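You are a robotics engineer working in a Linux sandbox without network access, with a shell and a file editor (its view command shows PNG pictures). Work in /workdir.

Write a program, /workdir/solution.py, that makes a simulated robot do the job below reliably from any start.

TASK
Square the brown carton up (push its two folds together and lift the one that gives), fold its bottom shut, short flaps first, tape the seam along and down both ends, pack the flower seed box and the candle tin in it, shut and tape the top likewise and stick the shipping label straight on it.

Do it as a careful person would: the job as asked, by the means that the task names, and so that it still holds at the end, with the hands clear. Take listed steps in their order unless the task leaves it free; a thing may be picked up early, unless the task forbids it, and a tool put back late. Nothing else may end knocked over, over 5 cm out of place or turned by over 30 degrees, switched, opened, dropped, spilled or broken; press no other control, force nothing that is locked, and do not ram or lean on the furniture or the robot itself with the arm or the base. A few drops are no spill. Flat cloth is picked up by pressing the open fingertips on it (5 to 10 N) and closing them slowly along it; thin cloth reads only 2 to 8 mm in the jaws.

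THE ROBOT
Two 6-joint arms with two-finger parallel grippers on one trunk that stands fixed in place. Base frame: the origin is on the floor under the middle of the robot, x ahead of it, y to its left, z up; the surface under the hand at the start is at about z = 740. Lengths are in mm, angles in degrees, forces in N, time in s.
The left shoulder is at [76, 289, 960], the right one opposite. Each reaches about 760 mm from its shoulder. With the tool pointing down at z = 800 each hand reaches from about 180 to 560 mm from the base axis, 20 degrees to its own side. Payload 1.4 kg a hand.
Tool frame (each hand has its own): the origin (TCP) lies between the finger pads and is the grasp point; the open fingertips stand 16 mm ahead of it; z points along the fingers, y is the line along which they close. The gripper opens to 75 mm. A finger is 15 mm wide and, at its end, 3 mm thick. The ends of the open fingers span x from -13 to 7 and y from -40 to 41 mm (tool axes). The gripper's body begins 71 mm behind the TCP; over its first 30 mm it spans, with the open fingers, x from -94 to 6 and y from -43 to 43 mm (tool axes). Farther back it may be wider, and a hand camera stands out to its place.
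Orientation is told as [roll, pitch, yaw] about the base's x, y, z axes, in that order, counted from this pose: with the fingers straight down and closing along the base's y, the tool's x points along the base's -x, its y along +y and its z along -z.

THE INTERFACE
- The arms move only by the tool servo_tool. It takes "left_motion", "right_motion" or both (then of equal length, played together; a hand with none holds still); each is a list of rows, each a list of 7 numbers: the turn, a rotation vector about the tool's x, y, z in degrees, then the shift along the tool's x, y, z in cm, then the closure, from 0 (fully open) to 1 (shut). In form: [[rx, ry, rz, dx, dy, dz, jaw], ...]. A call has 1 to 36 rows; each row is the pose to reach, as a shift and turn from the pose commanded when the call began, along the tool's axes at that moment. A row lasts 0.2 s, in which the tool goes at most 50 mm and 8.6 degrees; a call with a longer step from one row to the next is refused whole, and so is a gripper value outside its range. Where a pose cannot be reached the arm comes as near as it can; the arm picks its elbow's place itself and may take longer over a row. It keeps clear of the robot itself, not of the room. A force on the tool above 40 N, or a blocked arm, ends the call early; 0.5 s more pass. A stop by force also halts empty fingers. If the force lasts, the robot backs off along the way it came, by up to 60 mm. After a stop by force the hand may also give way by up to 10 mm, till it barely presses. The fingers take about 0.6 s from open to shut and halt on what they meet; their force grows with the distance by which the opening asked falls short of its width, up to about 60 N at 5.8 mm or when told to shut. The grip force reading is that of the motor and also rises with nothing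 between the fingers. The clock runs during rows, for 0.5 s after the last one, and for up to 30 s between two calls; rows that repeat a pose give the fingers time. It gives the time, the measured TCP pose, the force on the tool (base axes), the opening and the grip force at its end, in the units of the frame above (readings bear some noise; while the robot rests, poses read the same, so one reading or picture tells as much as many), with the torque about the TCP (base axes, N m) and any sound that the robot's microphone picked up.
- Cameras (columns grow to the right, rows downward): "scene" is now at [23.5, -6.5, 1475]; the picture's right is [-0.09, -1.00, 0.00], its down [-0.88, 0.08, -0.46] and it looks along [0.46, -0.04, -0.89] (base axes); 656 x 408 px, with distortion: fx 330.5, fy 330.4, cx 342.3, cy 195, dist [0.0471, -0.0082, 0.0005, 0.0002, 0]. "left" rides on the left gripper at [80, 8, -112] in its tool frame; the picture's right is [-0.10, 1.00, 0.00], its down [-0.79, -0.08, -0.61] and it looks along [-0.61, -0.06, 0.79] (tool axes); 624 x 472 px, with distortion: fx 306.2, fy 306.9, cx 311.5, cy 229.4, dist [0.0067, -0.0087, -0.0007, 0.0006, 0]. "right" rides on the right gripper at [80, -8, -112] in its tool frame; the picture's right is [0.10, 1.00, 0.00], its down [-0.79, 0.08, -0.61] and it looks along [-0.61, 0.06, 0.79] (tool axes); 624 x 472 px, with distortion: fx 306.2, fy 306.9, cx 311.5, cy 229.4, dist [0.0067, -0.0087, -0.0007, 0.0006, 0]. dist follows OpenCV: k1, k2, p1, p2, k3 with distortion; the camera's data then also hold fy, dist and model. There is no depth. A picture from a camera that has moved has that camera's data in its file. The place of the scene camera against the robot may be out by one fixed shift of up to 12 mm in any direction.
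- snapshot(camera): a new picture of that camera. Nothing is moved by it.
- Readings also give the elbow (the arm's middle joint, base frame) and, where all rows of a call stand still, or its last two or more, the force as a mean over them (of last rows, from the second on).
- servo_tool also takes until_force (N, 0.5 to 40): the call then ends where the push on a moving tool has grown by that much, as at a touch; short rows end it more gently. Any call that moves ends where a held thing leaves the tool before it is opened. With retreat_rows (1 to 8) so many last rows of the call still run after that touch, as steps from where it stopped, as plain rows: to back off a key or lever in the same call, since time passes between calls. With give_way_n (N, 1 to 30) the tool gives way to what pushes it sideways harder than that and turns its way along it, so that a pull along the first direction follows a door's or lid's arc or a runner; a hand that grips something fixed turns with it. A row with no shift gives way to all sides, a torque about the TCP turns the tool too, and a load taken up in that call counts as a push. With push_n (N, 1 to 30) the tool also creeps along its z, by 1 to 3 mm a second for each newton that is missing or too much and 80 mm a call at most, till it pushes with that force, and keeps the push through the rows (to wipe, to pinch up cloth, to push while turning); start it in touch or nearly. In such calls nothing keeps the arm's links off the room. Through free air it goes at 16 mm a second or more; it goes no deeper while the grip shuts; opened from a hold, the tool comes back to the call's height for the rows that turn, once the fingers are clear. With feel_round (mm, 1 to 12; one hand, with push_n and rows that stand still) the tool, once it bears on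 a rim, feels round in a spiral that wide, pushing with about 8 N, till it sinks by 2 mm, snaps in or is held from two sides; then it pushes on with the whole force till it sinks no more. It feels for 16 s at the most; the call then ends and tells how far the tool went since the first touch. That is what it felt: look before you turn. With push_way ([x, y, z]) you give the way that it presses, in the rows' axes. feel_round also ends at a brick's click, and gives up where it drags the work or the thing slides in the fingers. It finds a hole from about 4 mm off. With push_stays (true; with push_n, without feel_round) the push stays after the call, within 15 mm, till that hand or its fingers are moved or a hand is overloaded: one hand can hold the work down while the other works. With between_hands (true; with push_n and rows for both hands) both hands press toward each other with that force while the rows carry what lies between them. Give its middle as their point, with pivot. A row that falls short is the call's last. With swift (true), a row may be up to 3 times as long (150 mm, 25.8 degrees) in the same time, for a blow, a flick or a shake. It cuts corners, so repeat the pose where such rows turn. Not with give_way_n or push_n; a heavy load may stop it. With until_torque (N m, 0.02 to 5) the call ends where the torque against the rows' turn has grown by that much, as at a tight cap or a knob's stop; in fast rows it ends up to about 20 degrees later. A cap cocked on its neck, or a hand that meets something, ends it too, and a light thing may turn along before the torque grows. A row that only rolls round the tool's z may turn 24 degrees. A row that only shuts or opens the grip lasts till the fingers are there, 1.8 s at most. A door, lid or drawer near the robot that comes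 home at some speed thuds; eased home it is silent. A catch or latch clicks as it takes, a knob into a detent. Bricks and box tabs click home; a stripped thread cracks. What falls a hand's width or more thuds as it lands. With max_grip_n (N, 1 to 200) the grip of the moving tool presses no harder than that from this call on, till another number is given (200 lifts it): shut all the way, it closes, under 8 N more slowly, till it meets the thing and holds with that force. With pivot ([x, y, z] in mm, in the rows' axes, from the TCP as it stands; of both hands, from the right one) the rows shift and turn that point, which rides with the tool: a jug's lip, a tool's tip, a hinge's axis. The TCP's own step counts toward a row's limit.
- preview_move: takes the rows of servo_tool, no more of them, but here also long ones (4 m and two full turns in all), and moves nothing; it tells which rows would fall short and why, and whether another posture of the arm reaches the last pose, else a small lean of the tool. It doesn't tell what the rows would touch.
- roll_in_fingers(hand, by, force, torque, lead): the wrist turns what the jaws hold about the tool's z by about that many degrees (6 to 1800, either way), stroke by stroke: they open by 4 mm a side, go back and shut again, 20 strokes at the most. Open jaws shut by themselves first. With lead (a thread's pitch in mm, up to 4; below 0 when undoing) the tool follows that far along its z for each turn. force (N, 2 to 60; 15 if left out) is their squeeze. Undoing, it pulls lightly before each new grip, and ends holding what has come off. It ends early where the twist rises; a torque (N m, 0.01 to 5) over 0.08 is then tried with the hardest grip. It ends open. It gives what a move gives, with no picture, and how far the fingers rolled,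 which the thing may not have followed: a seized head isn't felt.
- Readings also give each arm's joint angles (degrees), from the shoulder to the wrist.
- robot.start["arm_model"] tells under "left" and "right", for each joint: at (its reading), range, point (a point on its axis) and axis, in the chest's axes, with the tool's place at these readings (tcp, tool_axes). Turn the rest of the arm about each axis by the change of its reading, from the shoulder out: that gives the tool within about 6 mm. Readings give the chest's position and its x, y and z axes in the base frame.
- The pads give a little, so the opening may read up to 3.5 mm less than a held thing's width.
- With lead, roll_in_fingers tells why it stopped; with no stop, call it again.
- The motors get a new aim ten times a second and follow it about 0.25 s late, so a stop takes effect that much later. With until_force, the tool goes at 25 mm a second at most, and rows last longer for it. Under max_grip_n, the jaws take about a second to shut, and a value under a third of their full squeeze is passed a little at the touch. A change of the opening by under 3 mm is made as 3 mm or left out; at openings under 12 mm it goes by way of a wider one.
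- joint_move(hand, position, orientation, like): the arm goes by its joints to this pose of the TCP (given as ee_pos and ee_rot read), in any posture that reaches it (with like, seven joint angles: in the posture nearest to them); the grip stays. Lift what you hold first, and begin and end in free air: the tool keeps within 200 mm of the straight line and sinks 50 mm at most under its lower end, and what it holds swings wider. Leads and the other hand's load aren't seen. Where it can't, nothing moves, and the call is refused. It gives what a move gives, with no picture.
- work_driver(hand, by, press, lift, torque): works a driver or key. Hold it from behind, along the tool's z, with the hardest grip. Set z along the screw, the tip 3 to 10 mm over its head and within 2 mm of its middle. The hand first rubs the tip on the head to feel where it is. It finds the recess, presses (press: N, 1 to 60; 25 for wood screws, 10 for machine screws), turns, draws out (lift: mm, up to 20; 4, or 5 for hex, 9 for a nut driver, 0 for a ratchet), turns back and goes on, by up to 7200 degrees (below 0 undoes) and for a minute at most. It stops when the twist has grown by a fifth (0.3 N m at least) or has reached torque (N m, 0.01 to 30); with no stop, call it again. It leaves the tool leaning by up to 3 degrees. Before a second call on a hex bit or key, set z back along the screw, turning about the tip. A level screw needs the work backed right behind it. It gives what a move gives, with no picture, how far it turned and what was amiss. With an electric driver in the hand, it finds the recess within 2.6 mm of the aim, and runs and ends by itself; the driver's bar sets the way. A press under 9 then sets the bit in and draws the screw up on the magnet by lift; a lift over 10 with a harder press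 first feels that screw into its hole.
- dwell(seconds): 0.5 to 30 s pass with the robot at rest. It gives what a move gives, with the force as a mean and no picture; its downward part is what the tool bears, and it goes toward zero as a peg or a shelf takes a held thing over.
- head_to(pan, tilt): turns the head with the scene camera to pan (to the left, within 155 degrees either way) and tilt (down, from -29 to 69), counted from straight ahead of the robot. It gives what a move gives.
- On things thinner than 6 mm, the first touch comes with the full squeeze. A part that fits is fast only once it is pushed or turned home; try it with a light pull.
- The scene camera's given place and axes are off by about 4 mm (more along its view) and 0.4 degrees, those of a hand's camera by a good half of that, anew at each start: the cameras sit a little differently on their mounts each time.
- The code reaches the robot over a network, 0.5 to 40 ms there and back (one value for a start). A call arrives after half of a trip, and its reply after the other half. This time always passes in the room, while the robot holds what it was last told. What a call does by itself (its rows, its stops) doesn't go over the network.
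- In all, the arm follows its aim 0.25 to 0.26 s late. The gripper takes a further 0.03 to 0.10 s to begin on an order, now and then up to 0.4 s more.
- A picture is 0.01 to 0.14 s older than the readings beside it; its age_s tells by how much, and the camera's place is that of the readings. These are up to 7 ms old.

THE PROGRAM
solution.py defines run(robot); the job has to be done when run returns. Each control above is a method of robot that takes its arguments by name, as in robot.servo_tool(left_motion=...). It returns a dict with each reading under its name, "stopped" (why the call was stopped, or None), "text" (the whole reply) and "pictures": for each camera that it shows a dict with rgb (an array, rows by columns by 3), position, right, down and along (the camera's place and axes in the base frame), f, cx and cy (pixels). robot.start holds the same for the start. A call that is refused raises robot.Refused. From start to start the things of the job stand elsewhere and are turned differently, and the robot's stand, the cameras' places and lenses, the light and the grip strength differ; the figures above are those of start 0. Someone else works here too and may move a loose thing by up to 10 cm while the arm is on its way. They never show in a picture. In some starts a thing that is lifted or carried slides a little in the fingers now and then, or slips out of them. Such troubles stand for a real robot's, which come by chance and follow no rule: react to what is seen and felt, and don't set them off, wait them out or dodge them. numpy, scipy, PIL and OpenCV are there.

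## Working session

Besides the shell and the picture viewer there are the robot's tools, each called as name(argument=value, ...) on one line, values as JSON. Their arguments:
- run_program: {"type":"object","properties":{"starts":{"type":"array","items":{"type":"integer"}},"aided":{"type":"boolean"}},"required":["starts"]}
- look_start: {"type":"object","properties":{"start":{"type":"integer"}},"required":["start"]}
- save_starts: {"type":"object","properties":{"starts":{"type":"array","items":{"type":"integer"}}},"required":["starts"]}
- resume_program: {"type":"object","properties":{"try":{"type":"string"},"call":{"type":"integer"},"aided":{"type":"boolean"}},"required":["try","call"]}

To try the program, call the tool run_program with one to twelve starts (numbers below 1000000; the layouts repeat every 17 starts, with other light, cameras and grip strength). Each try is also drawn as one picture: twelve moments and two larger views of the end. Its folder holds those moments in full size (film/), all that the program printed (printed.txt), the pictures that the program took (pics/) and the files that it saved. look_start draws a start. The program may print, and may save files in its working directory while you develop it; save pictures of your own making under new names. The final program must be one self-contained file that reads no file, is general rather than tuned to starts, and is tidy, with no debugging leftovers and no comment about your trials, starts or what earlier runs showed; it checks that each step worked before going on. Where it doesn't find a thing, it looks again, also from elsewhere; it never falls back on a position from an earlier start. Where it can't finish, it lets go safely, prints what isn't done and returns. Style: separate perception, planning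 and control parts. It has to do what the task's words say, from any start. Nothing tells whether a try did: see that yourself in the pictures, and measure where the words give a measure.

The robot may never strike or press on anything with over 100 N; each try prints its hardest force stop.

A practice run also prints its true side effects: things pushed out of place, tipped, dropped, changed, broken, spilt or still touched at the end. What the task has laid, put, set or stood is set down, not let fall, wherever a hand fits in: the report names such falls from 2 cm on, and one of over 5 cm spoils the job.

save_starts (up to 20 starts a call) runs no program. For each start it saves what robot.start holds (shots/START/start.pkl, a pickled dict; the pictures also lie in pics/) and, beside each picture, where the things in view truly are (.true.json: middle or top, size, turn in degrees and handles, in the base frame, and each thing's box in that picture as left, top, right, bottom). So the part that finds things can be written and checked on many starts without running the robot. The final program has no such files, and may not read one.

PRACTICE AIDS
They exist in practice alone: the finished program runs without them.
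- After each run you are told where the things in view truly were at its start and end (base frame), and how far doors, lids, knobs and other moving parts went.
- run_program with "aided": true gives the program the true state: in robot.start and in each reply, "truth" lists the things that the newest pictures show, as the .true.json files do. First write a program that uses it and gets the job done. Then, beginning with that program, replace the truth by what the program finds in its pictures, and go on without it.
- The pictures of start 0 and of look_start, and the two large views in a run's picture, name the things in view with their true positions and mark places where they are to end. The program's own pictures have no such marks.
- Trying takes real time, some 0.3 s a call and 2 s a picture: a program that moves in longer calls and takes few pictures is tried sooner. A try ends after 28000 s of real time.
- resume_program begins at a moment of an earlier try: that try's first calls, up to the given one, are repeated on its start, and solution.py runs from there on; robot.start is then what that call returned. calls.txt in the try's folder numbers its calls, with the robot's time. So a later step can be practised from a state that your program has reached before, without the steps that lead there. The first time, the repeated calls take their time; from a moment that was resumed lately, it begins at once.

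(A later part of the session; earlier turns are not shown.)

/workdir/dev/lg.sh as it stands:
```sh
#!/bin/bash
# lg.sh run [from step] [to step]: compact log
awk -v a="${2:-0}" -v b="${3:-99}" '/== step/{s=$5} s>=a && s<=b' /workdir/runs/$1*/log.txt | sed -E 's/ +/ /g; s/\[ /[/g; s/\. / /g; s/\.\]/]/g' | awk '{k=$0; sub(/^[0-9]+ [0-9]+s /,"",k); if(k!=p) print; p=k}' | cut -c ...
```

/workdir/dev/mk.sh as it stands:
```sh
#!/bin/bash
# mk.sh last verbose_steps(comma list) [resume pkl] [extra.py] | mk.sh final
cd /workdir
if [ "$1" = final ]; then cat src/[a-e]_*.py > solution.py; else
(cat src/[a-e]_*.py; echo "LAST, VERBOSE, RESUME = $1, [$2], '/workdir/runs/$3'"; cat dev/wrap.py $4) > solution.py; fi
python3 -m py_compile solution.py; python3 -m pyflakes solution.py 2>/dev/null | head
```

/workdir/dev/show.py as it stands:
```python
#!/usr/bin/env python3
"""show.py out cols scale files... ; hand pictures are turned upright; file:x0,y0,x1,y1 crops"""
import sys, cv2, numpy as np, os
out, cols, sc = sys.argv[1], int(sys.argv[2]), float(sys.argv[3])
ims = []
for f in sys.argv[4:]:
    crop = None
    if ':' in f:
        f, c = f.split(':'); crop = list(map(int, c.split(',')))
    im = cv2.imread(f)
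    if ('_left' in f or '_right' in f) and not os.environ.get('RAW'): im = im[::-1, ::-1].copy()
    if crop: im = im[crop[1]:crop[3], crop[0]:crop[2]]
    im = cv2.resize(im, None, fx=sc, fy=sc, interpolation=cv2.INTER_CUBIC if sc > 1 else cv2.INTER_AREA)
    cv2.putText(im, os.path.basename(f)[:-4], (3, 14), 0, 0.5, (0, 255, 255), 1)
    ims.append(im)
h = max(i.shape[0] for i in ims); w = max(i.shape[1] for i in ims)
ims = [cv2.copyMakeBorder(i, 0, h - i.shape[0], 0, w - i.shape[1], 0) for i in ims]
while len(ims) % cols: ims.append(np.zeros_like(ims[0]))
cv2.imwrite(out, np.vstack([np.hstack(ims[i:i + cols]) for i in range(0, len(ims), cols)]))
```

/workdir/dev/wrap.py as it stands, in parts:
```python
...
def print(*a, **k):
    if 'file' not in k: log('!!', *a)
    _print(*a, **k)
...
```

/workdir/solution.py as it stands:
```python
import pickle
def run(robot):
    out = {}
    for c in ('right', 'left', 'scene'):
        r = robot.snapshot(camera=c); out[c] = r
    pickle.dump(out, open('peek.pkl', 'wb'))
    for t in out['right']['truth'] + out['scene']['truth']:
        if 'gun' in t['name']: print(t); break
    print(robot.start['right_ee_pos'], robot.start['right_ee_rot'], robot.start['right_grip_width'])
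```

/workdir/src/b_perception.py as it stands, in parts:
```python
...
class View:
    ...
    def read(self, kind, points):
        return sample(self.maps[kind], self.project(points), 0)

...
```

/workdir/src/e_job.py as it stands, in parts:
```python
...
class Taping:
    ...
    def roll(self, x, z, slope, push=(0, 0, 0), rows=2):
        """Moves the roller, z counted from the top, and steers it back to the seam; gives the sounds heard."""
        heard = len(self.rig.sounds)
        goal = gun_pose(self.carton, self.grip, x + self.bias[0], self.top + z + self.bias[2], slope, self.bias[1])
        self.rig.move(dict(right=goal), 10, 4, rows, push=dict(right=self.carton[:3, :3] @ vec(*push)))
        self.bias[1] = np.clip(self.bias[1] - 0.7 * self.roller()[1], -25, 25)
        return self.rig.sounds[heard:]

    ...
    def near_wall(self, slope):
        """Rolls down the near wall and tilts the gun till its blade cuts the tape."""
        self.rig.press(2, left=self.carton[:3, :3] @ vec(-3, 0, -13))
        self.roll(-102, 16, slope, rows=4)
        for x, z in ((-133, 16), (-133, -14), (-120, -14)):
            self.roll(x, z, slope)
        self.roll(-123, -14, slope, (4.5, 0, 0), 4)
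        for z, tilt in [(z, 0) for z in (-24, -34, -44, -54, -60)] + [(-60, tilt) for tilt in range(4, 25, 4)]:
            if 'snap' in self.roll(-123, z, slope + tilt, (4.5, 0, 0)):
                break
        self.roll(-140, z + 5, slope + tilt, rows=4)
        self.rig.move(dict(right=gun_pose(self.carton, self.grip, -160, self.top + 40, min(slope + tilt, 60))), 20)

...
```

View /workdir/tmp/o.png

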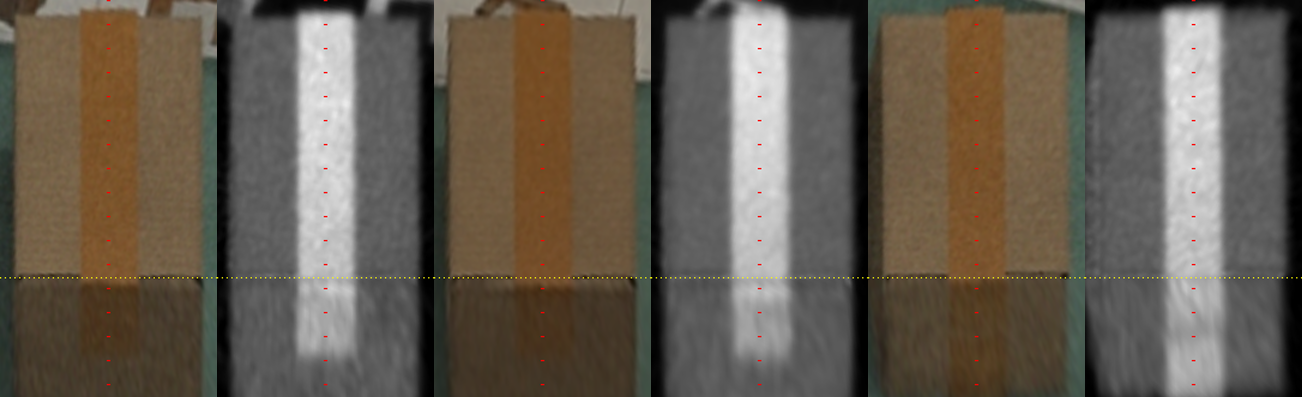

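```bash
cd /workdir
python3 - <<'E'
p='src/e_job.py'; s=open(p).read()
s=s.replace('''        self.roll(-123, -14, slope, (4.5, 0, 0), 4)
        for z, tilt in [(z, 0) for z in (-24, -34, -44, -54, -60)] + [(-60, tilt) for tilt in range(4, 25, 4)]:
            if 'snap' in self.roll(-123, z, slope + tilt, (4.5, 0, 0)):
                break
''','''        heard = self.roll(-123, -14, slope, (4.5, 0, 0), 4)
        for z, tilt in [(z, 0) for z in (-24, -34, -44, -54, -60)] + [(-60, tilt) for tilt in range(4, 25, 4)]:
            heard += self.roll(-123, z, slope + tilt, (4.5, 0, 0))
            if 'snap' in heard and (z < -40 or heard.count('rip') > 2):
                break
''')
open(p,'w').write(s)
E
dev/mk.sh 17 ""
```

```text
(no output)
```

run_program(starts=[17,18,19,21,23,30], aided=true)

```text
start 17: the program ran to its end; ended at 818 s after 705 calls; force stops 0; side effects: none; picture: runs/069_start17/film.png
truly, at the start (base frame, mm): brown carton middle [381.0, -168.0, 742.0], turned -89.0 degrees; flower seed box middle [248.0, -14.0, 760.0], turned 103.0 degrees; brown carton inside top [337.0, -169.0, 818.0], turned -89.0 degrees; candle tin middle [320.0, 88.0, 761.0], turned -126.0 degrees; shipping label middle [522.0, 143.0, 815.0], turned -114.0 degrees; brown carton left bottom flap middle [296.0, -135.0, 748.0], turned to 0.0 degrees (shut 90.0, open 0.0); brown carton front bottom flap middle [292.0, -170.0, 742.0], turned to 0.0 degrees (shut 90.0, open 0.0); brown carton left wall middle [381.0, -133.0, 748.0], turned to 2.0 degrees (shut 90.0, open 0.0); brown carton left top flap middle [466.0, -132.0, 748.0], turned to 0.0 degrees (shut 90.0, open 0.0); brown carton back bottom flap middle [295.0, -320.0, 751.0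], turned to 0.0 degrees (shut 90.0, open 0.0); brown carton front top flap middle [470.0, -167.0, 742.0], turned to 0.0 degrees (shut 90.0, open 0.0); brown carton back wall middle [384.0, -318.0, 751.0], turned to 178.0 degrees (shut 90.0, open 0.0); brown carton back top flap middle [473.0, -317.0, 751.0], turned to 0.0 degrees (shut 90.0, open 0.0); label feeder middle [546.0, 132.0, 777.0], turned -114.0 degrees; spare tape roll middle [335.0, 405.0, 764.0], turned -90.0 degrees; green tape gun middle [359.0, -524.0, 769.0], turned 16.0 degrees
truly, at the end (base frame, mm): brown carton middle [421.0, -44.0, 866.0], turned -179.0 degrees; flower seed box middle [359.0, 222.0, 760.0], turned -179.0 degrees; brown carton inside top [422.0, -120.0, 911.0], turned -179.0 degrees; candle tin middle [467.0, 263.0, 761.0], turned 164.0 degrees; shipping label middle [522.0, 143.0, 815.0], turned -114.0 degrees; spare tape roll middle [335.0, 405.0, 764.0], turned -90.0 degrees; green tape gun middle [359.0, -531.0, 769.0], turned 21.0 degrees; spare tape roll middle [415.0, -705.0, 764.0], turned -90.0 degrees; spare printer roll middle [555.0, 375.0, 780.0], turned -90.0 degrees; brown carton back wall middle [418.0, -197.0, 866.0], turned to 92.6 degrees (shut 90.0, open 0.0); brown carton back bottom flap middle [417.0, -167.0, 941.0], turned to 52.2 degrees (shut 90.0, open 0.0); brown carton right bottom flap middle [346.0, -124.0, 914.0], turned to 88.8 degrees (shut 90.0, open 0.0); brown carton right wall middle [307.0, -123.0, 866.0], turned to 87.4 degrees (shut 90.0, open 0.0); brown carton back top flap middle [418.0, -197.0, 778.0], turned to 0.7 degrees (shut 90.0, open 0.0)
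truly, parts that move: brown carton left bottom flap turns from 90 (shut) to 0 (open) degrees: 0 at the start, 0 to 142.1 on the way, 88.7 at the end; brown carton front bottom flap turns from 90 (shut) to 0 (open) degrees: 0 at the start, -1.9 to 83.3 on the way, 47.9 at the end; brown carton left wall turns from 90 (shut) to 0 (open) degrees: 2 at the start, 2 to 135 on the way, 87.4 at the end; brown carton left top flap turns from 90 (shut) to 0 (open) degrees: 0 at the start, 0 to 9.4 on the way, 1.2 at the end; brown carton back bottom flap turns from 90 (shut) to 0 (open) degrees: 0 at the start, -13.6 to 90.3 on the way, 52.2 at the end; brown carton front top flap turns from 90 (shut) to 0 (open) degrees: 0 at the start, 0 to 4.2 on the way, 0.6 at the end; brown carton back wall turns from 90 (shut) to 0 (open) degrees: 178 at the start, 45 to 178 on the way, 92.6 at the end; brown carton back top flap turns from 90 (shut) to 0 (open) degrees: 0 at the start, -5.3 to 0.8 on the way, 0.7 at the end
[0:0] [1:6] [2:52] [3:52] [4:86] [5:120] [6:146] [7:191] [8:242] [9:260] [10:434] trouble: the tape gun does not sit well in the hand
trouble: the tape gun does not sit well in the hand
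trouble: the tape gun does not sit well in the hand
trouble: the tape gun does not sit well in the hand
trouble: the tape gun does not sit well in the hand
not done: tape the bottom

start 18: the program ran to its end; ended at 112 s after 127 calls; force stops 0; side effects: none; picture: runs/069_start18/film.png
truly, at the start (base frame, mm): brown carton middle [474.0, -265.0, 742.0], turned -75.0 degrees; flower seed box middle [502.0, -58.0, 760.0], turned -146.0 degrees; brown carton inside top [431.0, -277.0, 818.0], turned -75.0 degrees; candle tin middle [560.0, 66.0, 761.0], turned 85.0 degrees; shipping label middle [673.0, 47.0, 815.0], turned -116.0 degrees; brown carton left bottom flap middle [383.0, -254.0, 748.0], turned to 0.0 degrees (shut 90.0, open 0.0); brown carton front bottom flap middle [389.0, -289.0, 742.0], turned to 0.0 degrees (shut 90.0, open 0.0); brown carton left wall middle [465.0, -231.0, 748.0], turned to 2.0 degrees (shut 90.0, open 0.0); brown carton back bottom flap middle [428.0, -433.0, 751.0], turned to 0.0 degrees (shut 90.0, open 0.0); brown carton back wall middle [514.0, -410.0, 751.0], turned to 178.0 degrees (shut 90.0, open 0.0); brown carton left top flap middle [547.0, -209.0, 748.0], turned to 0.0 degrees (shut 90.0, open 0.0); spare tape roll middle [485.0, 255.0, 764.0], turned -90.0 degrees; brown carton front top flap middle [560.0, -242.0, 742.0], turned to 0.0 degrees (shut 90.0, open 0.0); brown carton back top flap middle [600.0, -386.0, 751.0], turned to 0.0 degrees (shut 90.0, open 0.0); green tape gun middle [519.0, -593.0, 769.0], turned 9.0 degrees
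truly, at the end (base frame, mm): brown carton middle [474.0, -265.0, 742.0], turned -75.0 degrees; flower seed box middle [502.0, -58.0, 760.0], turned -146.0 degrees; brown carton inside top [431.0, -277.0, 818.0], turned -75.0 degrees; candle tin middle [560.0, 66.0, 761.0], turned 85.0 degrees; shipping label middle [673.0, 47.0, 815.0], turned -116.0 degrees; brown carton back bottom flap middle [428.0, -433.0, 751.0], turned to 0.0 degrees (shut 90.0, open 0.0); brown carton right bottom flap middle [441.0, -466.0, 744.0], turned to -0.0 degrees (shut 90.0, open 0.0); brown carton front bottom flap middle [389.0, -289.0, 742.0], turned to 0.0 degrees (shut 90.0, open 0.0); brown carton left bottom flap middle [383.0, -254.0, 748.0], turned to 0.0 degrees (shut 90.0, open 0.0); brown carton back wall middle [514.0, -410.0, 751.0], turned to 178.0 degrees (shut 90.0, open 0.0); green tape gun middle [519.0, -593.0, 769.0], turned 9.0 degrees; spare tape roll middle [485.0, 255.0, 764.0], turned -90.0 degrees
truly, parts that move: brown carton left bottom flap turns from 90 (shut) to 0 (open) degrees: 0 at the start, 0 to 0 on the way, 0 at the end; brown carton front bottom flap turns from 90 (shut) to 0 (open) degrees: 0 at the start, 0 to 0 on the way, 0 at the end; brown carton left wall turns from 90 (shut) to 0 (open) degrees: 2 at the start, 2 to 2 on the way, 2 at the end; brown carton back bottom flap turns from 90 (shut) to 0 (open) degrees: 0 at the start, 0 to 0 on the way, 0 at the end; brown carton back wall turns from 90 (shut) to 0 (open) degrees: 178 at the start, 178 to 178 on the way, 178 at the end; brown carton left top flap turns from 90 (shut) to 0 (open) degrees: 0 at the start, 0 to 0 on the way, 0 at the end; brown carton front top flap turns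 from 90 (shut) to 0 (open) degrees: 0 at the start, 0 to 0 on the way, 0 at the end; brown carton back top flap turns from 90 (shut) to 0 (open) degrees: 0 at the start, 0 to 0 on the way, 0 at the end
[0:0] [1:6] trouble: stopped in row 3 (left hand): the arm was blocked (hand on something outside)
trouble: stopped in row 6 (left hand): the arm was blocked (forearm on something outside)
trouble: stopped in row 3 (left hand): the arm was blocked
trouble: stopped in row 3 (left hand): the arm was blocked
trouble: stopped in row 3 (left hand): the arm was blocked (hand on something outside)
trouble: stopped in row 5 (left hand): the arm was blocked
trouble: stopped in row 4 (left hand): the arm was blocked
trouble: stopped in row 2 (left hand): the arm was blocked
trouble: stopped in row 25 (left hand): the arm was blocked (hand on something outside)
trouble: stopped in row 6 (left hand): the arm was blocked
trouble: stopped in row 5 (left hand): the arm was blocked
trouble: stopped in row 3 (left hand): the arm was blocked
trouble: stopped in row 5 (left hand): the arm was blocked
trouble: stopped in row 6 (left hand): the arm was blocked
trouble: stopped in row 4 (left hand): the arm was blocked (hand on something outside)
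trouble: stopped in row 11 (left hand): the arm was blocked (hand on something outside)
trouble: stopped in row 6 (left hand): the arm was blocked
trouble: stopped in row 6 (left hand): the arm was blocked
trouble: stopped in row 6 (left hand): the arm was blocked
trouble: stopped in row 13 (left hand): the arm was blocked (hand on something outside)
not done: calibrate

start 19: the program ran to its end; ended at 150 s after 120 calls; force stops 0; side effects: none; picture: runs/069_start19/film.png
truly, at the start (base frame, mm): brown carton middle [465.0, -229.0, 742.0], turned -93.0 degrees; flower seed box middle [363.0, 52.0, 760.0], turned -86.0 degrees; brown carton inside top [421.0, -227.0, 818.0], turned -93.0 degrees; candle tin middle [465.0, 140.0, 761.0], turned -118.0 degrees; shipping label middle [617.0, 58.0, 815.0], turned -114.0 degrees; brown carton left bottom flap middle [382.0, -190.0, 748.0], turned to 0.0 degrees (shut 90.0, open 0.0); brown carton front bottom flap middle [377.0, -225.0, 742.0], turned to 0.0 degrees (shut 90.0, open 0.0); brown carton left wall middle [467.0, -194.0, 748.0], turned to 2.0 degrees (shut 90.0, open 0.0); brown carton back bottom flap middle [370.0, -375.0, 751.0], turned to 0.0 degrees (shut 90.0, open 0.0); spare tape roll middle [435.0, 255.0, 764.0], turned -90.0 degrees; brown carton back wall middle [459.0, -379.0, 751.0], turned to 178.0 degrees (shut 90.0, open 0.0); brown carton left top flap middle [552.0, -198.0, 748.0], turned to 0.0 degrees (shut 90.0, open 0.0); brown carton front top flap middle [554.0, -233.0, 742.0], turned to 0.0 degrees (shut 90.0, open 0.0); brown carton back top flap middle [548.0, -383.0, 751.0], turned to 0.0 degrees (shut 90.0, open 0.0); label feeder middle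 [641.0, 48.0, 777.0], turned -114.0 degrees
truly, at the end (base frame, mm): brown carton middle [465.0, -229.0, 742.0], turned -93.0 degrees; flower seed box middle [321.0, 3.0, 761.0], turned -72.0 degrees; brown carton inside top [421.0, -227.0, 818.0], turned -93.0 degrees; candle tin middle [465.0, 140.0, 761.0], turned -118.0 degrees; shipping label middle [617.0, 58.0, 815.0], turned -114.0 degrees; brown carton back bottom flap middle [370.0, -375.0, 751.0], turned to 0.0 degrees (shut 90.0, open 0.0); spare tape roll middle [435.0, 255.0, 764.0], turned -90.0 degrees; brown carton back wall middle [459.0, -379.0, 751.0], turned to 178.0 degrees (shut 90.0, open 0.0); brown carton front bottom flap middle [377.0, -225.0, 742.0], turned to 0.0 degrees (shut 90.0, open 0.0); brown carton left bottom flap middle [382.0, -190.0, 748.0], turned to 0.0 degrees (shut 90.0, open 0.0); brown carton back top flap middle [548.0, -383.0, 751.0], turned to 0.0 degrees (shut 90.0, open 0.0); green tape gun middle [556.0, -643.0, 769.0], turned 29.0 degrees
truly, parts that move: brown carton left bottom flap turns from 90 (shut) to 0 (open) degrees: 0 at the start, 0 to 0 on the way, 0 at the end; brown carton front bottom flap turns from 90 (shut) to 0 (open) degrees: 0 at the start, 0 to 0 on the way, 0 at the end; brown carton left wall turns from 90 (shut) to 0 (open) degrees: 2 at the start, 2 to 2 on the way, 2 at the end; brown carton back bottom flap turns from 90 (shut) to 0 (open) degrees: 0 at the start, 0 to 0 on the way, 0 at the end; brown carton back wall turns from 90 (shut) to 0 (open) degrees: 178 at the start, 178 to 178 on the way, 178 at the end; brown carton left top flap turns from 90 (shut) to 0 (open) degrees: 0 at the start, 0 to 0 on the way, 0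 at the end; brown carton front top flap turns from 90 (shut) to 0 (open) degrees: 0 at the start, 0 to 0 on the way, 0 at the end; brown carton back top flap turns from 90 (shut) to 0 (open) degrees: 0 at the start, 0 to 0 on the way, 0 at the end
[0:0] [1:6] [2:51] [3:54] trouble: the flower seed box is not between the fingers
trouble: stopped in row 27 (left hand): the arm was blocked (forearm on something outside)
trouble: the flower seed box is not to be seen
trouble: the flower seed box is not to be seen
trouble: the flower seed box is not to be seen
trouble: the flower seed box is not to be seen
not done: set the flower seed box aside

start 21: the program ran to its end; ended at 840 s after 758 calls; force stops 0; side effects: none; picture: runs/069_start21/film.png
truly, at the start (base frame, mm): brown carton middle [399.0, -160.0, 742.0], turned -95.0 degrees; flower seed box middle [315.0, 69.0, 760.0], turned 167.0 degrees; brown carton inside top [355.0, -156.0, 818.0], turned -95.0 degrees; candle tin middle [388.0, 216.0, 761.0], turned 12.0 degrees; shipping label middle [567.0, 91.0, 815.0], turned -122.0 degrees; brown carton back bottom flap middle [297.0, -301.0, 751.0], turned to 0.0 degrees (shut 90.0, open 0.0); brown carton front bottom flap middle [311.0, -152.0, 742.0], turned to 0.0 degrees (shut 90.0, open 0.0); brown carton left bottom flap middle [318.0, -117.0, 748.0], turned to 0.0 degrees (shut 90.0, open 0.0); brown carton back wall middle [385.0, -310.0, 751.0], turned to 178.0 degrees (shut 90.0, open 0.0); brown carton left wall middle [402.0, -125.0, 748.0], turned to 2.0 degrees (shut 90.0, open 0.0); brown carton back top flap middle [473.0, -318.0, 751.0], turned to 0.0 degrees (shut 90.0, open 0.0); brown carton front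 top flap middle [488.0, -169.0, 742.0], turned to 0.0 degrees (shut 90.0, open 0.0); brown carton left top flap middle [487.0, -133.0, 748.0], turned to 0.0 degrees (shut 90.0, open 0.0); spare tape roll middle [385.0, 355.0, 764.0], turned -90.0 degrees; label feeder middle [589.0, 77.0, 777.0], turned -122.0 degrees; green tape gun middle [468.0, -521.0, 769.0], turned 5.0 degrees
truly, at the end (base frame, mm): brown carton middle [424.0, -55.0, 866.0], turned -180.0 degrees; flower seed box middle [284.0, 196.0, 760.0], turned -179.0 degrees; brown carton inside top [424.0, -131.0, 911.0], turned -180.0 degrees; candle tin middle [388.0, 216.0, 761.0], turned 12.0 degrees; shipping label middle [567.0, 90.0, 815.0], turned -122.0 degrees; spare tape roll middle [385.0, 355.0, 764.0], turned -90.0 degrees; green tape gun middle [488.0, -540.0, 769.0], turned 10.0 degrees; brown carton back wall middle [420.0, -208.0, 866.0], turned to 91.8 degrees (shut 90.0, open 0.0); brown carton back bottom flap middle [420.0, -178.0, 940.0], turned to 52.8 degrees (shut 90.0, open 0.0); brown carton right bottom flap middle [348.0, -133.0, 914.0], turned to 88.5 degrees (shut 90.0, open 0.0); brown carton right wall middle [310.0, -132.0, 866.0], turned to 88.2 degrees (shut 90.0, open 0.0); spare tape roll middle [465.0, -755.0, 764.0], turned -90.0 degrees; spare printer roll middle [605.0, 325.0, 780.0], turned -90.0 degrees; brown carton back top flap middle [420.0, -207.0, 778.0], turned to 1.4 degrees (shut 90.0, open 0.0)
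truly, parts that move: brown carton back bottom flap turns from 90 (shut) to 0 (open) degrees: 0 at the start, -14.6 to 90.3 on the way, 52.8 at the end; brown carton front bottom flap turns from 90 (shut) to 0 (open) degrees: 0 at the start, -0.9 to 88.3 on the way, 51.6 at the end; brown carton left bottom flap turns from 90 (shut) to 0 (open) degrees: 0 at the start, 0 to 141.6 on the way, 88.4 at the end; brown carton back wall turns from 90 (shut) to 0 (open) degrees: 178 at the start, 45 to 178 on the way, 91.8 at the end; brown carton left wall turns from 90 (shut) to 0 (open) degrees: 2 at the start, 2 to 135 on the way, 88.2 at the end; brown carton back top flap turns from 90 (shut) to 0 (open) degrees: 0 at the start, -3.2 to 2.3 on the way, 1.4 at the end; brown carton front top flap turns from 90 (shut) to 0 (open) degrees: 0 at the start, -0.7 to 4.2 on the way, 0.2 at the end; brown carton left top flap turns from 90 (shut) to 0 (open) degrees: 0 at the start, 0 to 6.6 on the way, 1.2 at the end
[0:0] [1:6] [2:52] [3:52] [4:84] [5:84] [6:126] [7:171] trouble: the left hand is held up by something
trouble: the left hand is held up by something
trouble: the left hand is held up by something
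[8:283] [9:307] [10:497] trouble: the tape gun does not sit well in the hand
trouble: the tape gun does not sit well in the hand
trouble: the tape gun does not sit well in the hand
trouble: the tape gun does not sit well in the hand
trouble: the tape gun does not sit well in the hand
not done: tape the bottom

start 23: the program ran to its end; ended at 567 s after 457 calls; force stops 0; side effects: none; picture: runs/069_start23/film.png
truly, at the start (base frame, mm): brown carton middle [407.0, -192.0, 742.0], turned -107.0 degrees; flower seed box middle [256.0, -60.0, 760.0], turned -85.0 degrees; brown carton inside top [365.0, -178.0, 818.0], turned -107.0 degrees; candle tin middle [313.0, 134.0, 761.0], turned 113.0 degrees; shipping label middle [433.0, 127.0, 815.0], turned -54.0 degrees; brown carton left bottom flap middle [337.0, -133.0, 748.0], turned to 0.0 degrees (shut 90.0, open 0.0); brown carton front bottom flap middle [322.0, -165.0, 742.0], turned to 0.0 degrees (shut 90.0, open 0.0); brown carton left wall middle [418.0, -158.0, 748.0], turned to 2.0 degrees (shut 90.0, open 0.0); label feeder middle [454.0, 143.0, 777.0], turned -54.0 degrees; brown carton back bottom flap middle [278.0, -308.0, 751.0], turned to 0.0 degrees (shut 90.0, open 0.0); brown carton back wall middle [363.0, -335.0, 751.0], turned to 178.0 degrees (shut 90.0, open 0.0); brown carton left top flap middle [499.0, -183.0, 748.0], turned to 0.0 degrees (shut 90.0, open 0.0); brown carton front top flap middle [492.0, -218.0, 742.0], turned to 0.0 degrees (shut 90.0, open 0.0); brown carton back top flap middle [448.0, -361.0, 751.0], turned to 0.0 degrees (shut 90.0, open 0.0); spare tape roll middle [385.0, 305.0, 764.0], turned -90.0 degrees; leaflet middle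 [711.0, -185.0, 873.0], turned -95.0 degrees
truly, at the end (base frame, mm): brown carton middle [412.0, -50.0, 866.0], turned -178.0 degrees; flower seed box middle [290.0, 240.0, 760.0], turned 1.0 degrees; brown carton inside top [415.0, -127.0, 911.0], turned -178.0 degrees; candle tin middle [313.0, 134.0, 761.0], turned 113.0 degrees; shipping label middle [433.0, 127.0, 815.0], turned -54.0 degrees; spare tape roll middle [385.0, 305.0, 764.0], turned -90.0 degrees; brown carton back wall middle [414.0, -203.0, 866.0], turned to 91.3 degrees (shut 90.0, open 0.0); brown carton back bottom flap middle [413.0, -173.0, 940.0], turned to 53.0 degrees (shut 90.0, open 0.0); label feeder middle [454.0, 143.0, 777.0], turned -54.0 degrees; brown carton right wall middle [301.0, -130.0, 866.0], turned to 88.7 degrees (shut 90.0, open 0.0); brown carton right bottom flap middle [339.0, -130.0, 914.0], turned to 88.1 degrees (shut 90.0, open 0.0); brown carton back top flap middle [414.0, -203.0, 778.0], turned to 0.4 degrees (shut 90.0, open 0.0); spare tape roll middle [465.0, -805.0, 764.0], turned -90.0 degrees; brown carton right top flap middle [301.0, -130.0, 782.0], turned to -0.7 degrees (shut 90.0, open 0.0)
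truly, parts that move: brown carton left bottom flap turns from 90 (shut) to 0 (open) degrees: 0 at the start, 0 to 144.5 on the way, 88.1 at the end; brown carton front bottom flap turns from 90 (shut) to 0 (open) degrees: 0 at the start, -0.6 to 90.3 on the way, 52.9 at the end; brown carton left wall turns from 90 (shut) to 0 (open) degrees: 2 at the start, 2 to 135 on the way, 88.7 at the end; brown carton back bottom flap turns from 90 (shut) to 0 (open) degrees: 0 at the start, -11.9 to 90.3 on the way, 53 at the end; brown carton back wall turns from 90 (shut) to 0 (open) degrees: 178 at the start, 45 to 178 on the way, 91.3 at the end; brown carton left top flap turns from 90 (shut) to 0 (open) degrees: 0 at the start, 0 to 0 on the way, -0 at the end; brown carton front top flap turns from 90 (shut) to 0 (open) degrees: 0 at the start, 0 to 5.1 on the way, 1.1 at the end; brown carton back top flap turns from 90 (shut) to 0 (open) degrees: 0 at the start, -0.2 to 1.4 on the way, 0.4 at the end
[0:0] [1:6] [2:54] [3:54] [4:90] [5:90] [6:90] [7:140] [8:191] [9:213] [10:385] trouble: stopped in row 16 (right hand): the held thing left the tool
trouble: the tape gun is not to be seen
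trouble: the tape gun is not to be seen
trouble: the tape gun is not to be seen
trouble: the tape gun is not to be seen
not done: tape the bottom

start 30: the program ran to its end; ended at 104 s after 125 calls; force stops 0; side effects: none; picture: runs/069_start30/film.png
truly, at the start (base frame, mm): brown carton middle [389.0, -217.0, 742.0], turned -100.0 degrees; flower seed box middle [335.0, -7.0, 760.0], turned 78.0 degrees; brown carton inside top [345.0, -209.0, 818.0], turned -100.0 degrees; candle tin middle [301.0, 100.0, 761.0], turned -118.0 degrees; shipping label middle [536.0, 24.0, 815.0], turned -104.0 degrees; brown carton front bottom flap middle [301.0, -201.0, 742.0], turned to 0.0 degrees (shut 90.0, open 0.0); brown carton left bottom flap middle [312.0, -167.0, 748.0], turned to 0.0 degrees (shut 90.0, open 0.0); brown carton left wall middle [395.0, -182.0, 748.0], turned to 2.0 degrees (shut 90.0, open 0.0); brown carton back bottom flap middle [275.0, -348.0, 751.0], turned to 0.0 degrees (shut 90.0, open 0.0); brown carton back wall middle [362.0, -364.0, 751.0], turned to 178.0 degrees (shut 90.0, open 0.0); brown carton left top flap middle [479.0, -197.0, 748.0], turned to 0.0 degrees (shut 90.0, open 0.0); spare tape roll middle [385.0, 255.0, 764.0], turned -90.0 degrees; brown carton front top flap middle [476.0, -232.0, 742.0], turned to 0.0 degrees (shut 90.0, open 0.0); brown carton back top flap middle [450.0, -380.0, 751.0], turned to 0.0 degrees (shut 90.0, open 0.0); label feeder middle [561.0, 18.0, 777.0], turned -104.0 degrees; leaflet middle [674.0, -318.0, 873.0], turned -101.0 degrees
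truly, at the end (base frame, mm): brown carton middle [389.0, -217.0, 742.0], turned -100.0 degrees; flower seed box middle [335.0, -7.0, 760.0], turned 78.0 degrees; brown carton inside top [345.0, -209.0, 818.0], turned -100.0 degrees; candle tin middle [301.0, 100.0, 761.0], turned -118.0 degrees; shipping label middle [536.0, 24.0, 815.0], turned -104.0 degrees; brown carton right bottom flap middle [272.0, -384.0, 744.0], turned to -0.0 degrees (shut 90.0, open 0.0); brown carton back bottom flap middle [275.0, -348.0, 751.0], turned to 0.0 degrees (shut 90.0, open 0.0); brown carton right wall middle [356.0, -399.0, 744.0], turned to 2.0 degrees (shut 90.0, open 0.0); brown carton back wall middle [362.0, -364.0, 751.0], turned to 178.0 degrees (shut 90.0, open 0.0); brown carton back top flap middle [450.0, -380.0, 751.0], turned to 0.0 degrees (shut 90.0, open 0.0); spare tape roll middle [385.0, 255.0, 764.0], turned -90.0 degrees; green tape gun middle [486.0, -664.0, 769.0], turned -12.0 degrees; brown carton front bottom flap middle [301.0, -201.0, 742.0], turned to 0.0 degrees (shut 90.0, open 0.0); brown carton left bottom flap middle [312.0, -167.0, 748.0], turned to 0.0 degrees (shut 90.0, open 0.0)
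truly, parts that move: brown carton front bottom flap turns from 90 (shut) to 0 (open) degrees: 0 at the start, 0 to 0 on the way, 0 at the end; brown carton left bottom flap turns from 90 (shut) to 0 (open) degrees: 0 at the start, 0 to 0 on the way, 0 at the end; brown carton left wall turns from 90 (shut) to 0 (open) degrees: 2 at the start, 2 to 2 on the way, 2 at the end; brown carton back bottom flap turns from 90 (shut) to 0 (open) degrees: 0 at the start, 0 to 0 on the way, 0 at the end; brown carton back wall turns from 90 (shut) to 0 (open) degrees: 178 at the start, 178 to 178 on the way, 178 at the end; brown carton left top flap turns from 90 (shut) to 0 (open) degrees: 0 at the start, 0 to 0 on the way, 0 at the end; brown carton front top flap turns from 90 (shut) to 0 (open) degrees: 0 at the start, 0 to 0 on the way, 0 at the end; brown carton back top flap turns from 90 (shut) to 0 (open) degrees: 0 at the start, 0 to 0 on the way, 0 at the end
[0:0] [1:6] trouble: stopped in row 22 (left hand): the arm was blocked (hand on something outside)
trouble: stopped in row 4 (left hand): the arm was blocked (forearm on something outside)
trouble: stopped in row 5 (left hand): the arm was blocked
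trouble: stopped in row 3 (left hand): the arm was blocked
trouble: stopped in row 4 (left hand): the arm was blocked
trouble: stopped in row 4 (left hand): the arm was blocked
trouble: stopped in row 3 (left hand): the arm was blocked
trouble: stopped in row 8 (left hand): the arm was blocked
trouble: stopped in row 4 (left hand): the arm was blocked
trouble: stopped in row 5 (left hand): the arm was blocked
trouble: stopped in row 3 (left hand): the arm was blocked
trouble: stopped in row 9 (left hand): the arm was blocked (hand on something outside)
trouble: stopped in row 3 (left hand): the arm was blocked (forearm on something outside)
trouble: stopped in row 5 (left hand): the arm was blocked
trouble: stopped in row 3 (left hand): the arm was blocked
trouble: stopped in row 2 (left hand): the arm was blocked
trouble: stopped in row 3 (left hand): the arm was blocked (hand on something outside)
trouble: stopped in row 3 (left hand): the arm was blocked
trouble: stopped in row 8 (left hand): the arm was blocked
trouble: stopped in row 6 (left hand): the arm was blocked
not done: calibrate
```

```bash
cd /workdir; dev/lg.sh 069_start17 10 10 | head -14; echo; dev/lg.sh 069_start18 0 1 | head -8; echo; dev/lg.sh 069_start30 0 1 | head -6; echo; dev/lg.sh 069_start19 2 3 | head -30; echo;  dev/lg.sh 069_start23 10 10 | head -12
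```

```text
434 536s == step 10 tape the bottom
434 536s find carton [418.9 -124.6 1.9] [90 85 46 53] q0.63
434 536s find tape gun [353.3 -535.5 17.2] [] q0.55
439 544s refit q0.73 d16
439 544s approach right tape gun [342.4 -529.2 15.5]
449 550s grip right 21.9
461 566s pic BB=52 FB=48 LB=89 RB=89 w=87 c[421, -44, 866] y-179 t90
461 566s refit q-0.59 d0
461 566s roller off None
461 566s !! trouble: the tape gun does not sit well in the hand
482 591s pic BB=52 RB=89 w=87 c[421, -44, 866] y-179 t90
482 591s find carton [419.2 -124.7 1.8] [89 83 46 53] q0.63
482 591s find tape gun [352.4 -534.5 17.9] [] q0.53
491 600s refit q0.74 d14

0 0s == step 0 look over the table
6 7s pic w=2 c[474, -265, 742] y-75 t0
6 7s find carton [469.9 -263.4 -75.2] [] q0.82
6 7s == step 1 calibrate
6 7s find carton [469.9 -263.4 -75.2] [] q0.82
8 9s STOP stopped in row 3 (left hand): the arm was blocked (hand on something outside); the commanded pose is now the measured one
9 10s !! trouble: stopped in row 3 (left hand): the arm was blocked (hand on something outside)
13 13s STOP stopped in row 6 (left hand): the arm was blocked (forearm on something outside); the commanded pose is now the measured one

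0 0s == step 0 look over the table
6 7s pic w=2 c[389, -217, 742] y-100 t0
6 7s find carton [389.1 -225.5 -100.6] [] q0.77
6 7s == step 1 calibrate
6 7s find carton [389.1 -225.5 -100.6] [] q0.77
29 38s STOP stopped in row 22 (left hand): the arm was blocked (hand on something outside); the commanded pose is now the measured one

51 72s == step 2 plan the places
54 79s pic w=2 c[465, -229, 742] y-93 t0
54 79s find carton [445.1 -237.3 -93 ] [] q0.81
54 79s find shipping label [597.6 49.2 -24.3] [] q0.86 true [617 58 -114]
54 79s find tape gun [532.1 -652.8 30.9] [] q0.64
54 79s find flower seed box [343.8 45.5 93 ] [] q0.73 true [363 52 -86]
54 79s find candle tin [446.2 132.3 10 ] [] q0.77 true [465 140 -118]
54 79s plan_places [[405, -115, -90], [400, -125, -90], [420, -130, 0], [385, -70, -90], [420, -110, 12]]
54 79s == step 3 set the flower seed box aside
54 79s find flower seed box [343.8 45.5 93 ] [] q0.73 true [363 52 -86]
54 79s best_grip left flower seed box 16.0
54 79s best_grip right flower seed box 16.0
63 100s refit q0.76 d10
63 100s approach left flower seed box [351.4 46.6 91.7]
71 110s grip left 0.0
71 110s !! trouble: the flower seed box is not between the fingers
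77 120s STOP stopped in row 27 (left hand): the arm was blocked (forearm on something outside); the commanded pose is now the measured one
78 120s !! trouble: stopped in row 27 (left hand): the arm was blocked (forearm on something outside)
81 122s pic w=2 c[465, -229, 742] y-93 t0
90 129s !! trouble: the flower seed box is not to be seen
91 129s pic w=2 c[465, -229, 742] y-93 t0
100 136s !! trouble: the flower seed box is not to be seen
101 136s pic w=2 c[465, -229, 742] y-93 t0
110 143s !! trouble: the flower seed box is not to be seen
111 143s pic w=2 c[465, -229, 742] y-93 t0
120 150s !! trouble: the flower seed box is not to be seen
120 150s !! not done: set the flower seed box aside

385 498s == step 10 tape the bottom
385 498s find carton [422.9 -131.9 1 ] [89 84 51 55] q0.66
385 498s find tape gun [512.3 -530.3 10.5] [] q0.63
394 506s refit q0.67 d7
394 506s approach right tape gun [519.3 -529.8 10.4]
404 513s grip right 21.9
408 520s STOP stopped in row 16 (right hand): the held thing left the tool; the commanded pose is now the measured one
408 520s HEARD thud
409 520s !! trouble: stopped in row 16 (right hand): the held thing left the tool
418 529s pic BB=53 RB=88 w=89 c[412, -50, 866] y-178 t90
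418 529s find carton [422.8 -131.9 1.2] [90 84 51 54] q0.67
420 531s pic BB=53 RB=88 w=89 c[412, -50, 866] y-178 t90
```

```bash
cd /workdir; for r in 17 18 19 23 30; do echo $r $(ls runs/069_start$r/pics | grep ".png" | sed 's/.png//; s/_scene/s/; s/_left/l/; s/_right/r/' | tr '\n' ' ' | cut -c1-420); done; ls runs/069_start18/film; grep -n -m3 -B2 -A1 blocked runs/069_start18/calls.txt | cut -c1-220; grep -n -m2 -B2 -A1 blocked runs/069_start30/calls.txt | cut -c1-220
```

```text
17 000l 000r 000s 007s 012l 016l 022l 028l 033l 041r 046r 050r 055r 060r 063s 069l 102s 107l 140s 154s 168s 172l 177l 181l 185l 190l 196r 201r 205r 210r 214r 217s 229s 271s 276s 290s 297s 310s 317s 395s 400s 413s 420s 467s 472r 495s 516s 525r 543s 566s 575r 595s 622s 631r 655s 682s 689r 713s
18 000l 000r 000s 007s 030s 053s 058l 063l 067l 072l 078l
19 000l 000r 000s 007s 012l 017l 021l 026l 031l 038r 043r 048r 053r 058r 061s 065s 076l 096s 098s 100s 102s 104s 106s 108s 110s 112s 114s 116s 118s 120s 122s 124s 126s 128s 130s 132s 134s
23 000l 000r 000s 007s 012l 018l 022l 028l 033l 041r 048r 053r 058r 063r 067s 076l 108s 113l 118l 123l 127l 132l 139r 147r 151r 157r 161r 165s 177s 219s 228s 242s 251s 264s 271s 343s 352s 365s 372s 417s 426r 451s 453s 455s 457s 459s 461s 463s 465s 467s 469s 471s 473s 475s 477s 479s 481s 483s 485s 487s 489s
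30 000l 000r 000s 007s 013l 018l 023l 028l 032l
00_0s.png
01_7s.png
02_18s.png
03_27s.png
04_35s.png
05_47s.png
06_53s.png
07_67s.png
08_78s.png
09_89s.png
10_100s.png
11_112s.png
```

```bash
cd /workdir; python3 dev/show.py tmp/o.png 2 1 runs/069_start18/pics/007_scene.png runs/069_start18/film/02_18s.png runs/069_start30/pics/007_scene.png runs/069_start30/film/05*.png runs/069_start19/pics/096_scene.png runs/069_start23/pics/451_scene.png; python3 -c "
import cv2; print(cv2.imread('/workdir/tmp/o.png').shape)"; sed -n 1,14p runs/069_start18/calls.txt | cut -c1-200
```

```text
(1224, 1312, 3)
1 1.1 s head_to
2 1.2 s preview_move
3 3.7 s servo_tool
4 3.7 s preview_move
5 6.8 s servo_tool
6 6.8 s snapshot
7 8.3 s preview_move
8 9.4 s servo_tool
9 10.2 s joint_move
10 10.2 s preview_move
11 11.5 s servo_tool
12 11.5 s preview_move
13 13.2 s servo_tool
14 13.9 s joint_move
```

View /workdir/tmp/o.png

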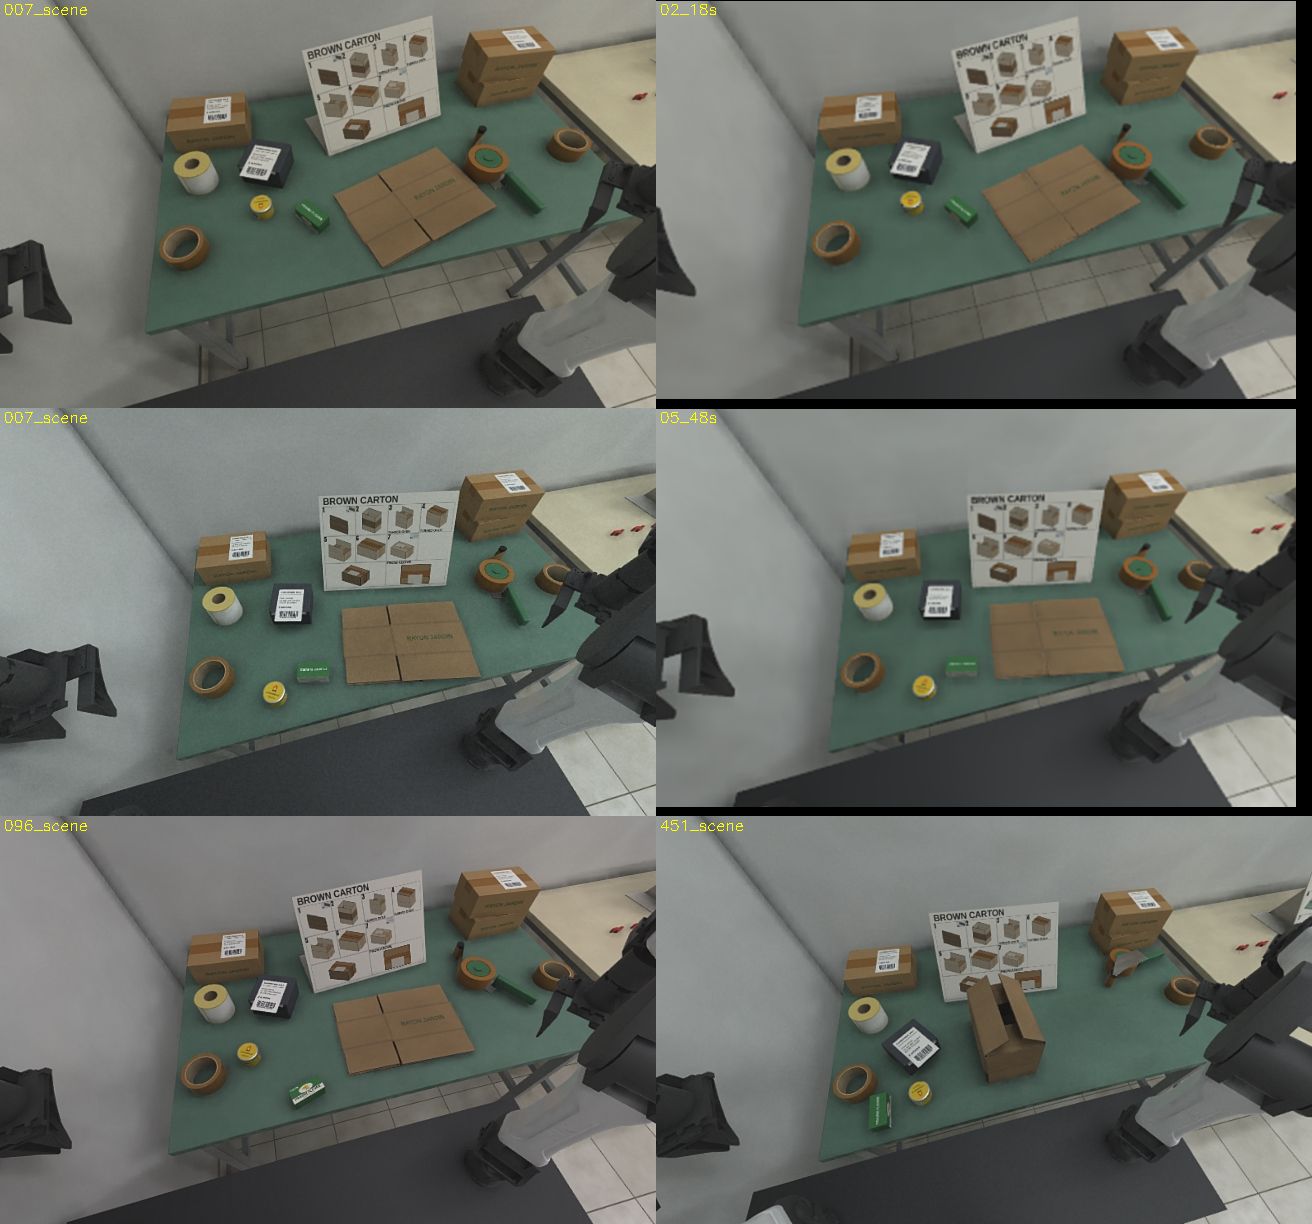

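```bash
cd /workdir; grep -h " add " runs/069_start*/log.txt | sed -E 's/ +/ /g' | cut -c1-200; ls runs/069_start19/film runs/069_start23/film | tr '\n' ' '; python3 dev/show.py tmp/o.png 3 0.7 runs/069_start19/pics/076_left.png runs/069_start19/film/08*.png runs/069_start19/film/09*.png runs/069_start19/pics/065_scene.png runs/069_start17/pics/495_scene.png runs/069_start17/pics/467_scene.png; ls shots; head -c 600 tmp/sm1.py
```

```text
52 74s add [ 380.8 -174.9 -90.5] 0.37 L [-0.5 0.8 0.1 -1. -2.3 -2.2] [-0.6 2.2 3.8] -0.5 R [-2.8 -0.1 0.3 1.5 -2. 4. ] [1.2 3.9 5.5] 2.4
191 253s add [412.8 -89.9 -78.1] 0.45 L [-0.4 0.8 -0. -0.7 -2. -2.1] [-1.1 2.1 2.5] -0.3 R [-2.6 0.7 0.1 1.3 -2.1 3.9] [1.7 4.4 4.3] 0.5
51 72s add [ 446. -237.8 -94. ] 0.47 L [ 2.3 -1. 3.1 -2.5 1.9 1.8] [ 0.8 2.6 -1.6] -1.7 R [-1.8 0.2 1.8 3.3 0.1 2.5] [2. 4.1 4.4] -1.6
52 72s add [ 398.8 -158.8 -95.6] 0.33 L [-1.2 1.2 -0.2 0.5 -1.7 -6.9] [1.7 2.3 5.3] -0.1 R [-0.7 0.4 0.5 -0.5 -1.3 1. ] [1.7 2.3 1.2] -1.4
171 222s add [ 399.2 -117. -94.2] 0.3 L [-1.1 1.2 -0.2 0.5 -1.7 -6.9] [2. 2.7 4.7] -0.5 R [-0.7 0.4 0.2 -0.1 -1.3 1.1] [1.8 2.9 0.2] 0.0
54 78s add [ 416. -195.2 -108.2] 0.5 L [-0. 0.6 0.1 -3.1 0.1 0.5] [-0.6 4.4 -0.9] -0.7 R [-0.7 -0.5 -0.4 -0.6 0. -0.4] [1.3 2.9 0.8] 2.5
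140 207s add [ 416.6 -196.5 -108. ] 0.35 L [-0.2 0.4 0.7 -3.7 0. 0.6] [-1.3 4.9 -1.4] -0.9 R [-0.7 -0.2 -0.8 -0.5 0. -0.6] [0.8 3.1 0.5] 3.5
runs/069_start19/film: 00_0s.png 01_19s.png 02_40s.png 03_67s.png 04_79s.png 05_119s.png 06_124s.png 07_130s.png 08_135s.png 09_140s.png 10_144s.png 11_150s.png  runs/069_start23/film: 00_0s.png 01_45s.png 02_99s.png 03_184s.png 04_284s.png 05_409s.png 06_525s.png 07_535s.png 08_543s.png 09_552s.png 10_560s.png 11_567s.png 0
1
10
11
12
13
14
15
16
2
3
4
5
6
7
8
9
exec(open('dev/off.py').read())
class A:
    def __init__(s,h): s.model=M[h].longer(-3.5); s.offset=np.zeros(6)
arms={h:A(h) for h in HANDS}
for st in (0,1,3,5,6,9,10,14,15):
    log,rep,truth=pickle.load(open(f'runs/007_start{st}/log.pkl','rb'))
    v=View(rep['pictures']['scene'],'scene')
    c=find_flat_carton(v); f=find_feeder(v); p=find_poster(v); items=make_items(); g=find_gun(v)
    for it in items: it.frame=it.find(v).frame
    loose=[apply(it.frame,it.shape()['thing'][0]) for it in items]
    tm=TableMap(v,[apply(c.frame,flat_shape()['card'][0]),*loose])
    obs=[*poster_blocks(p),*fe
```

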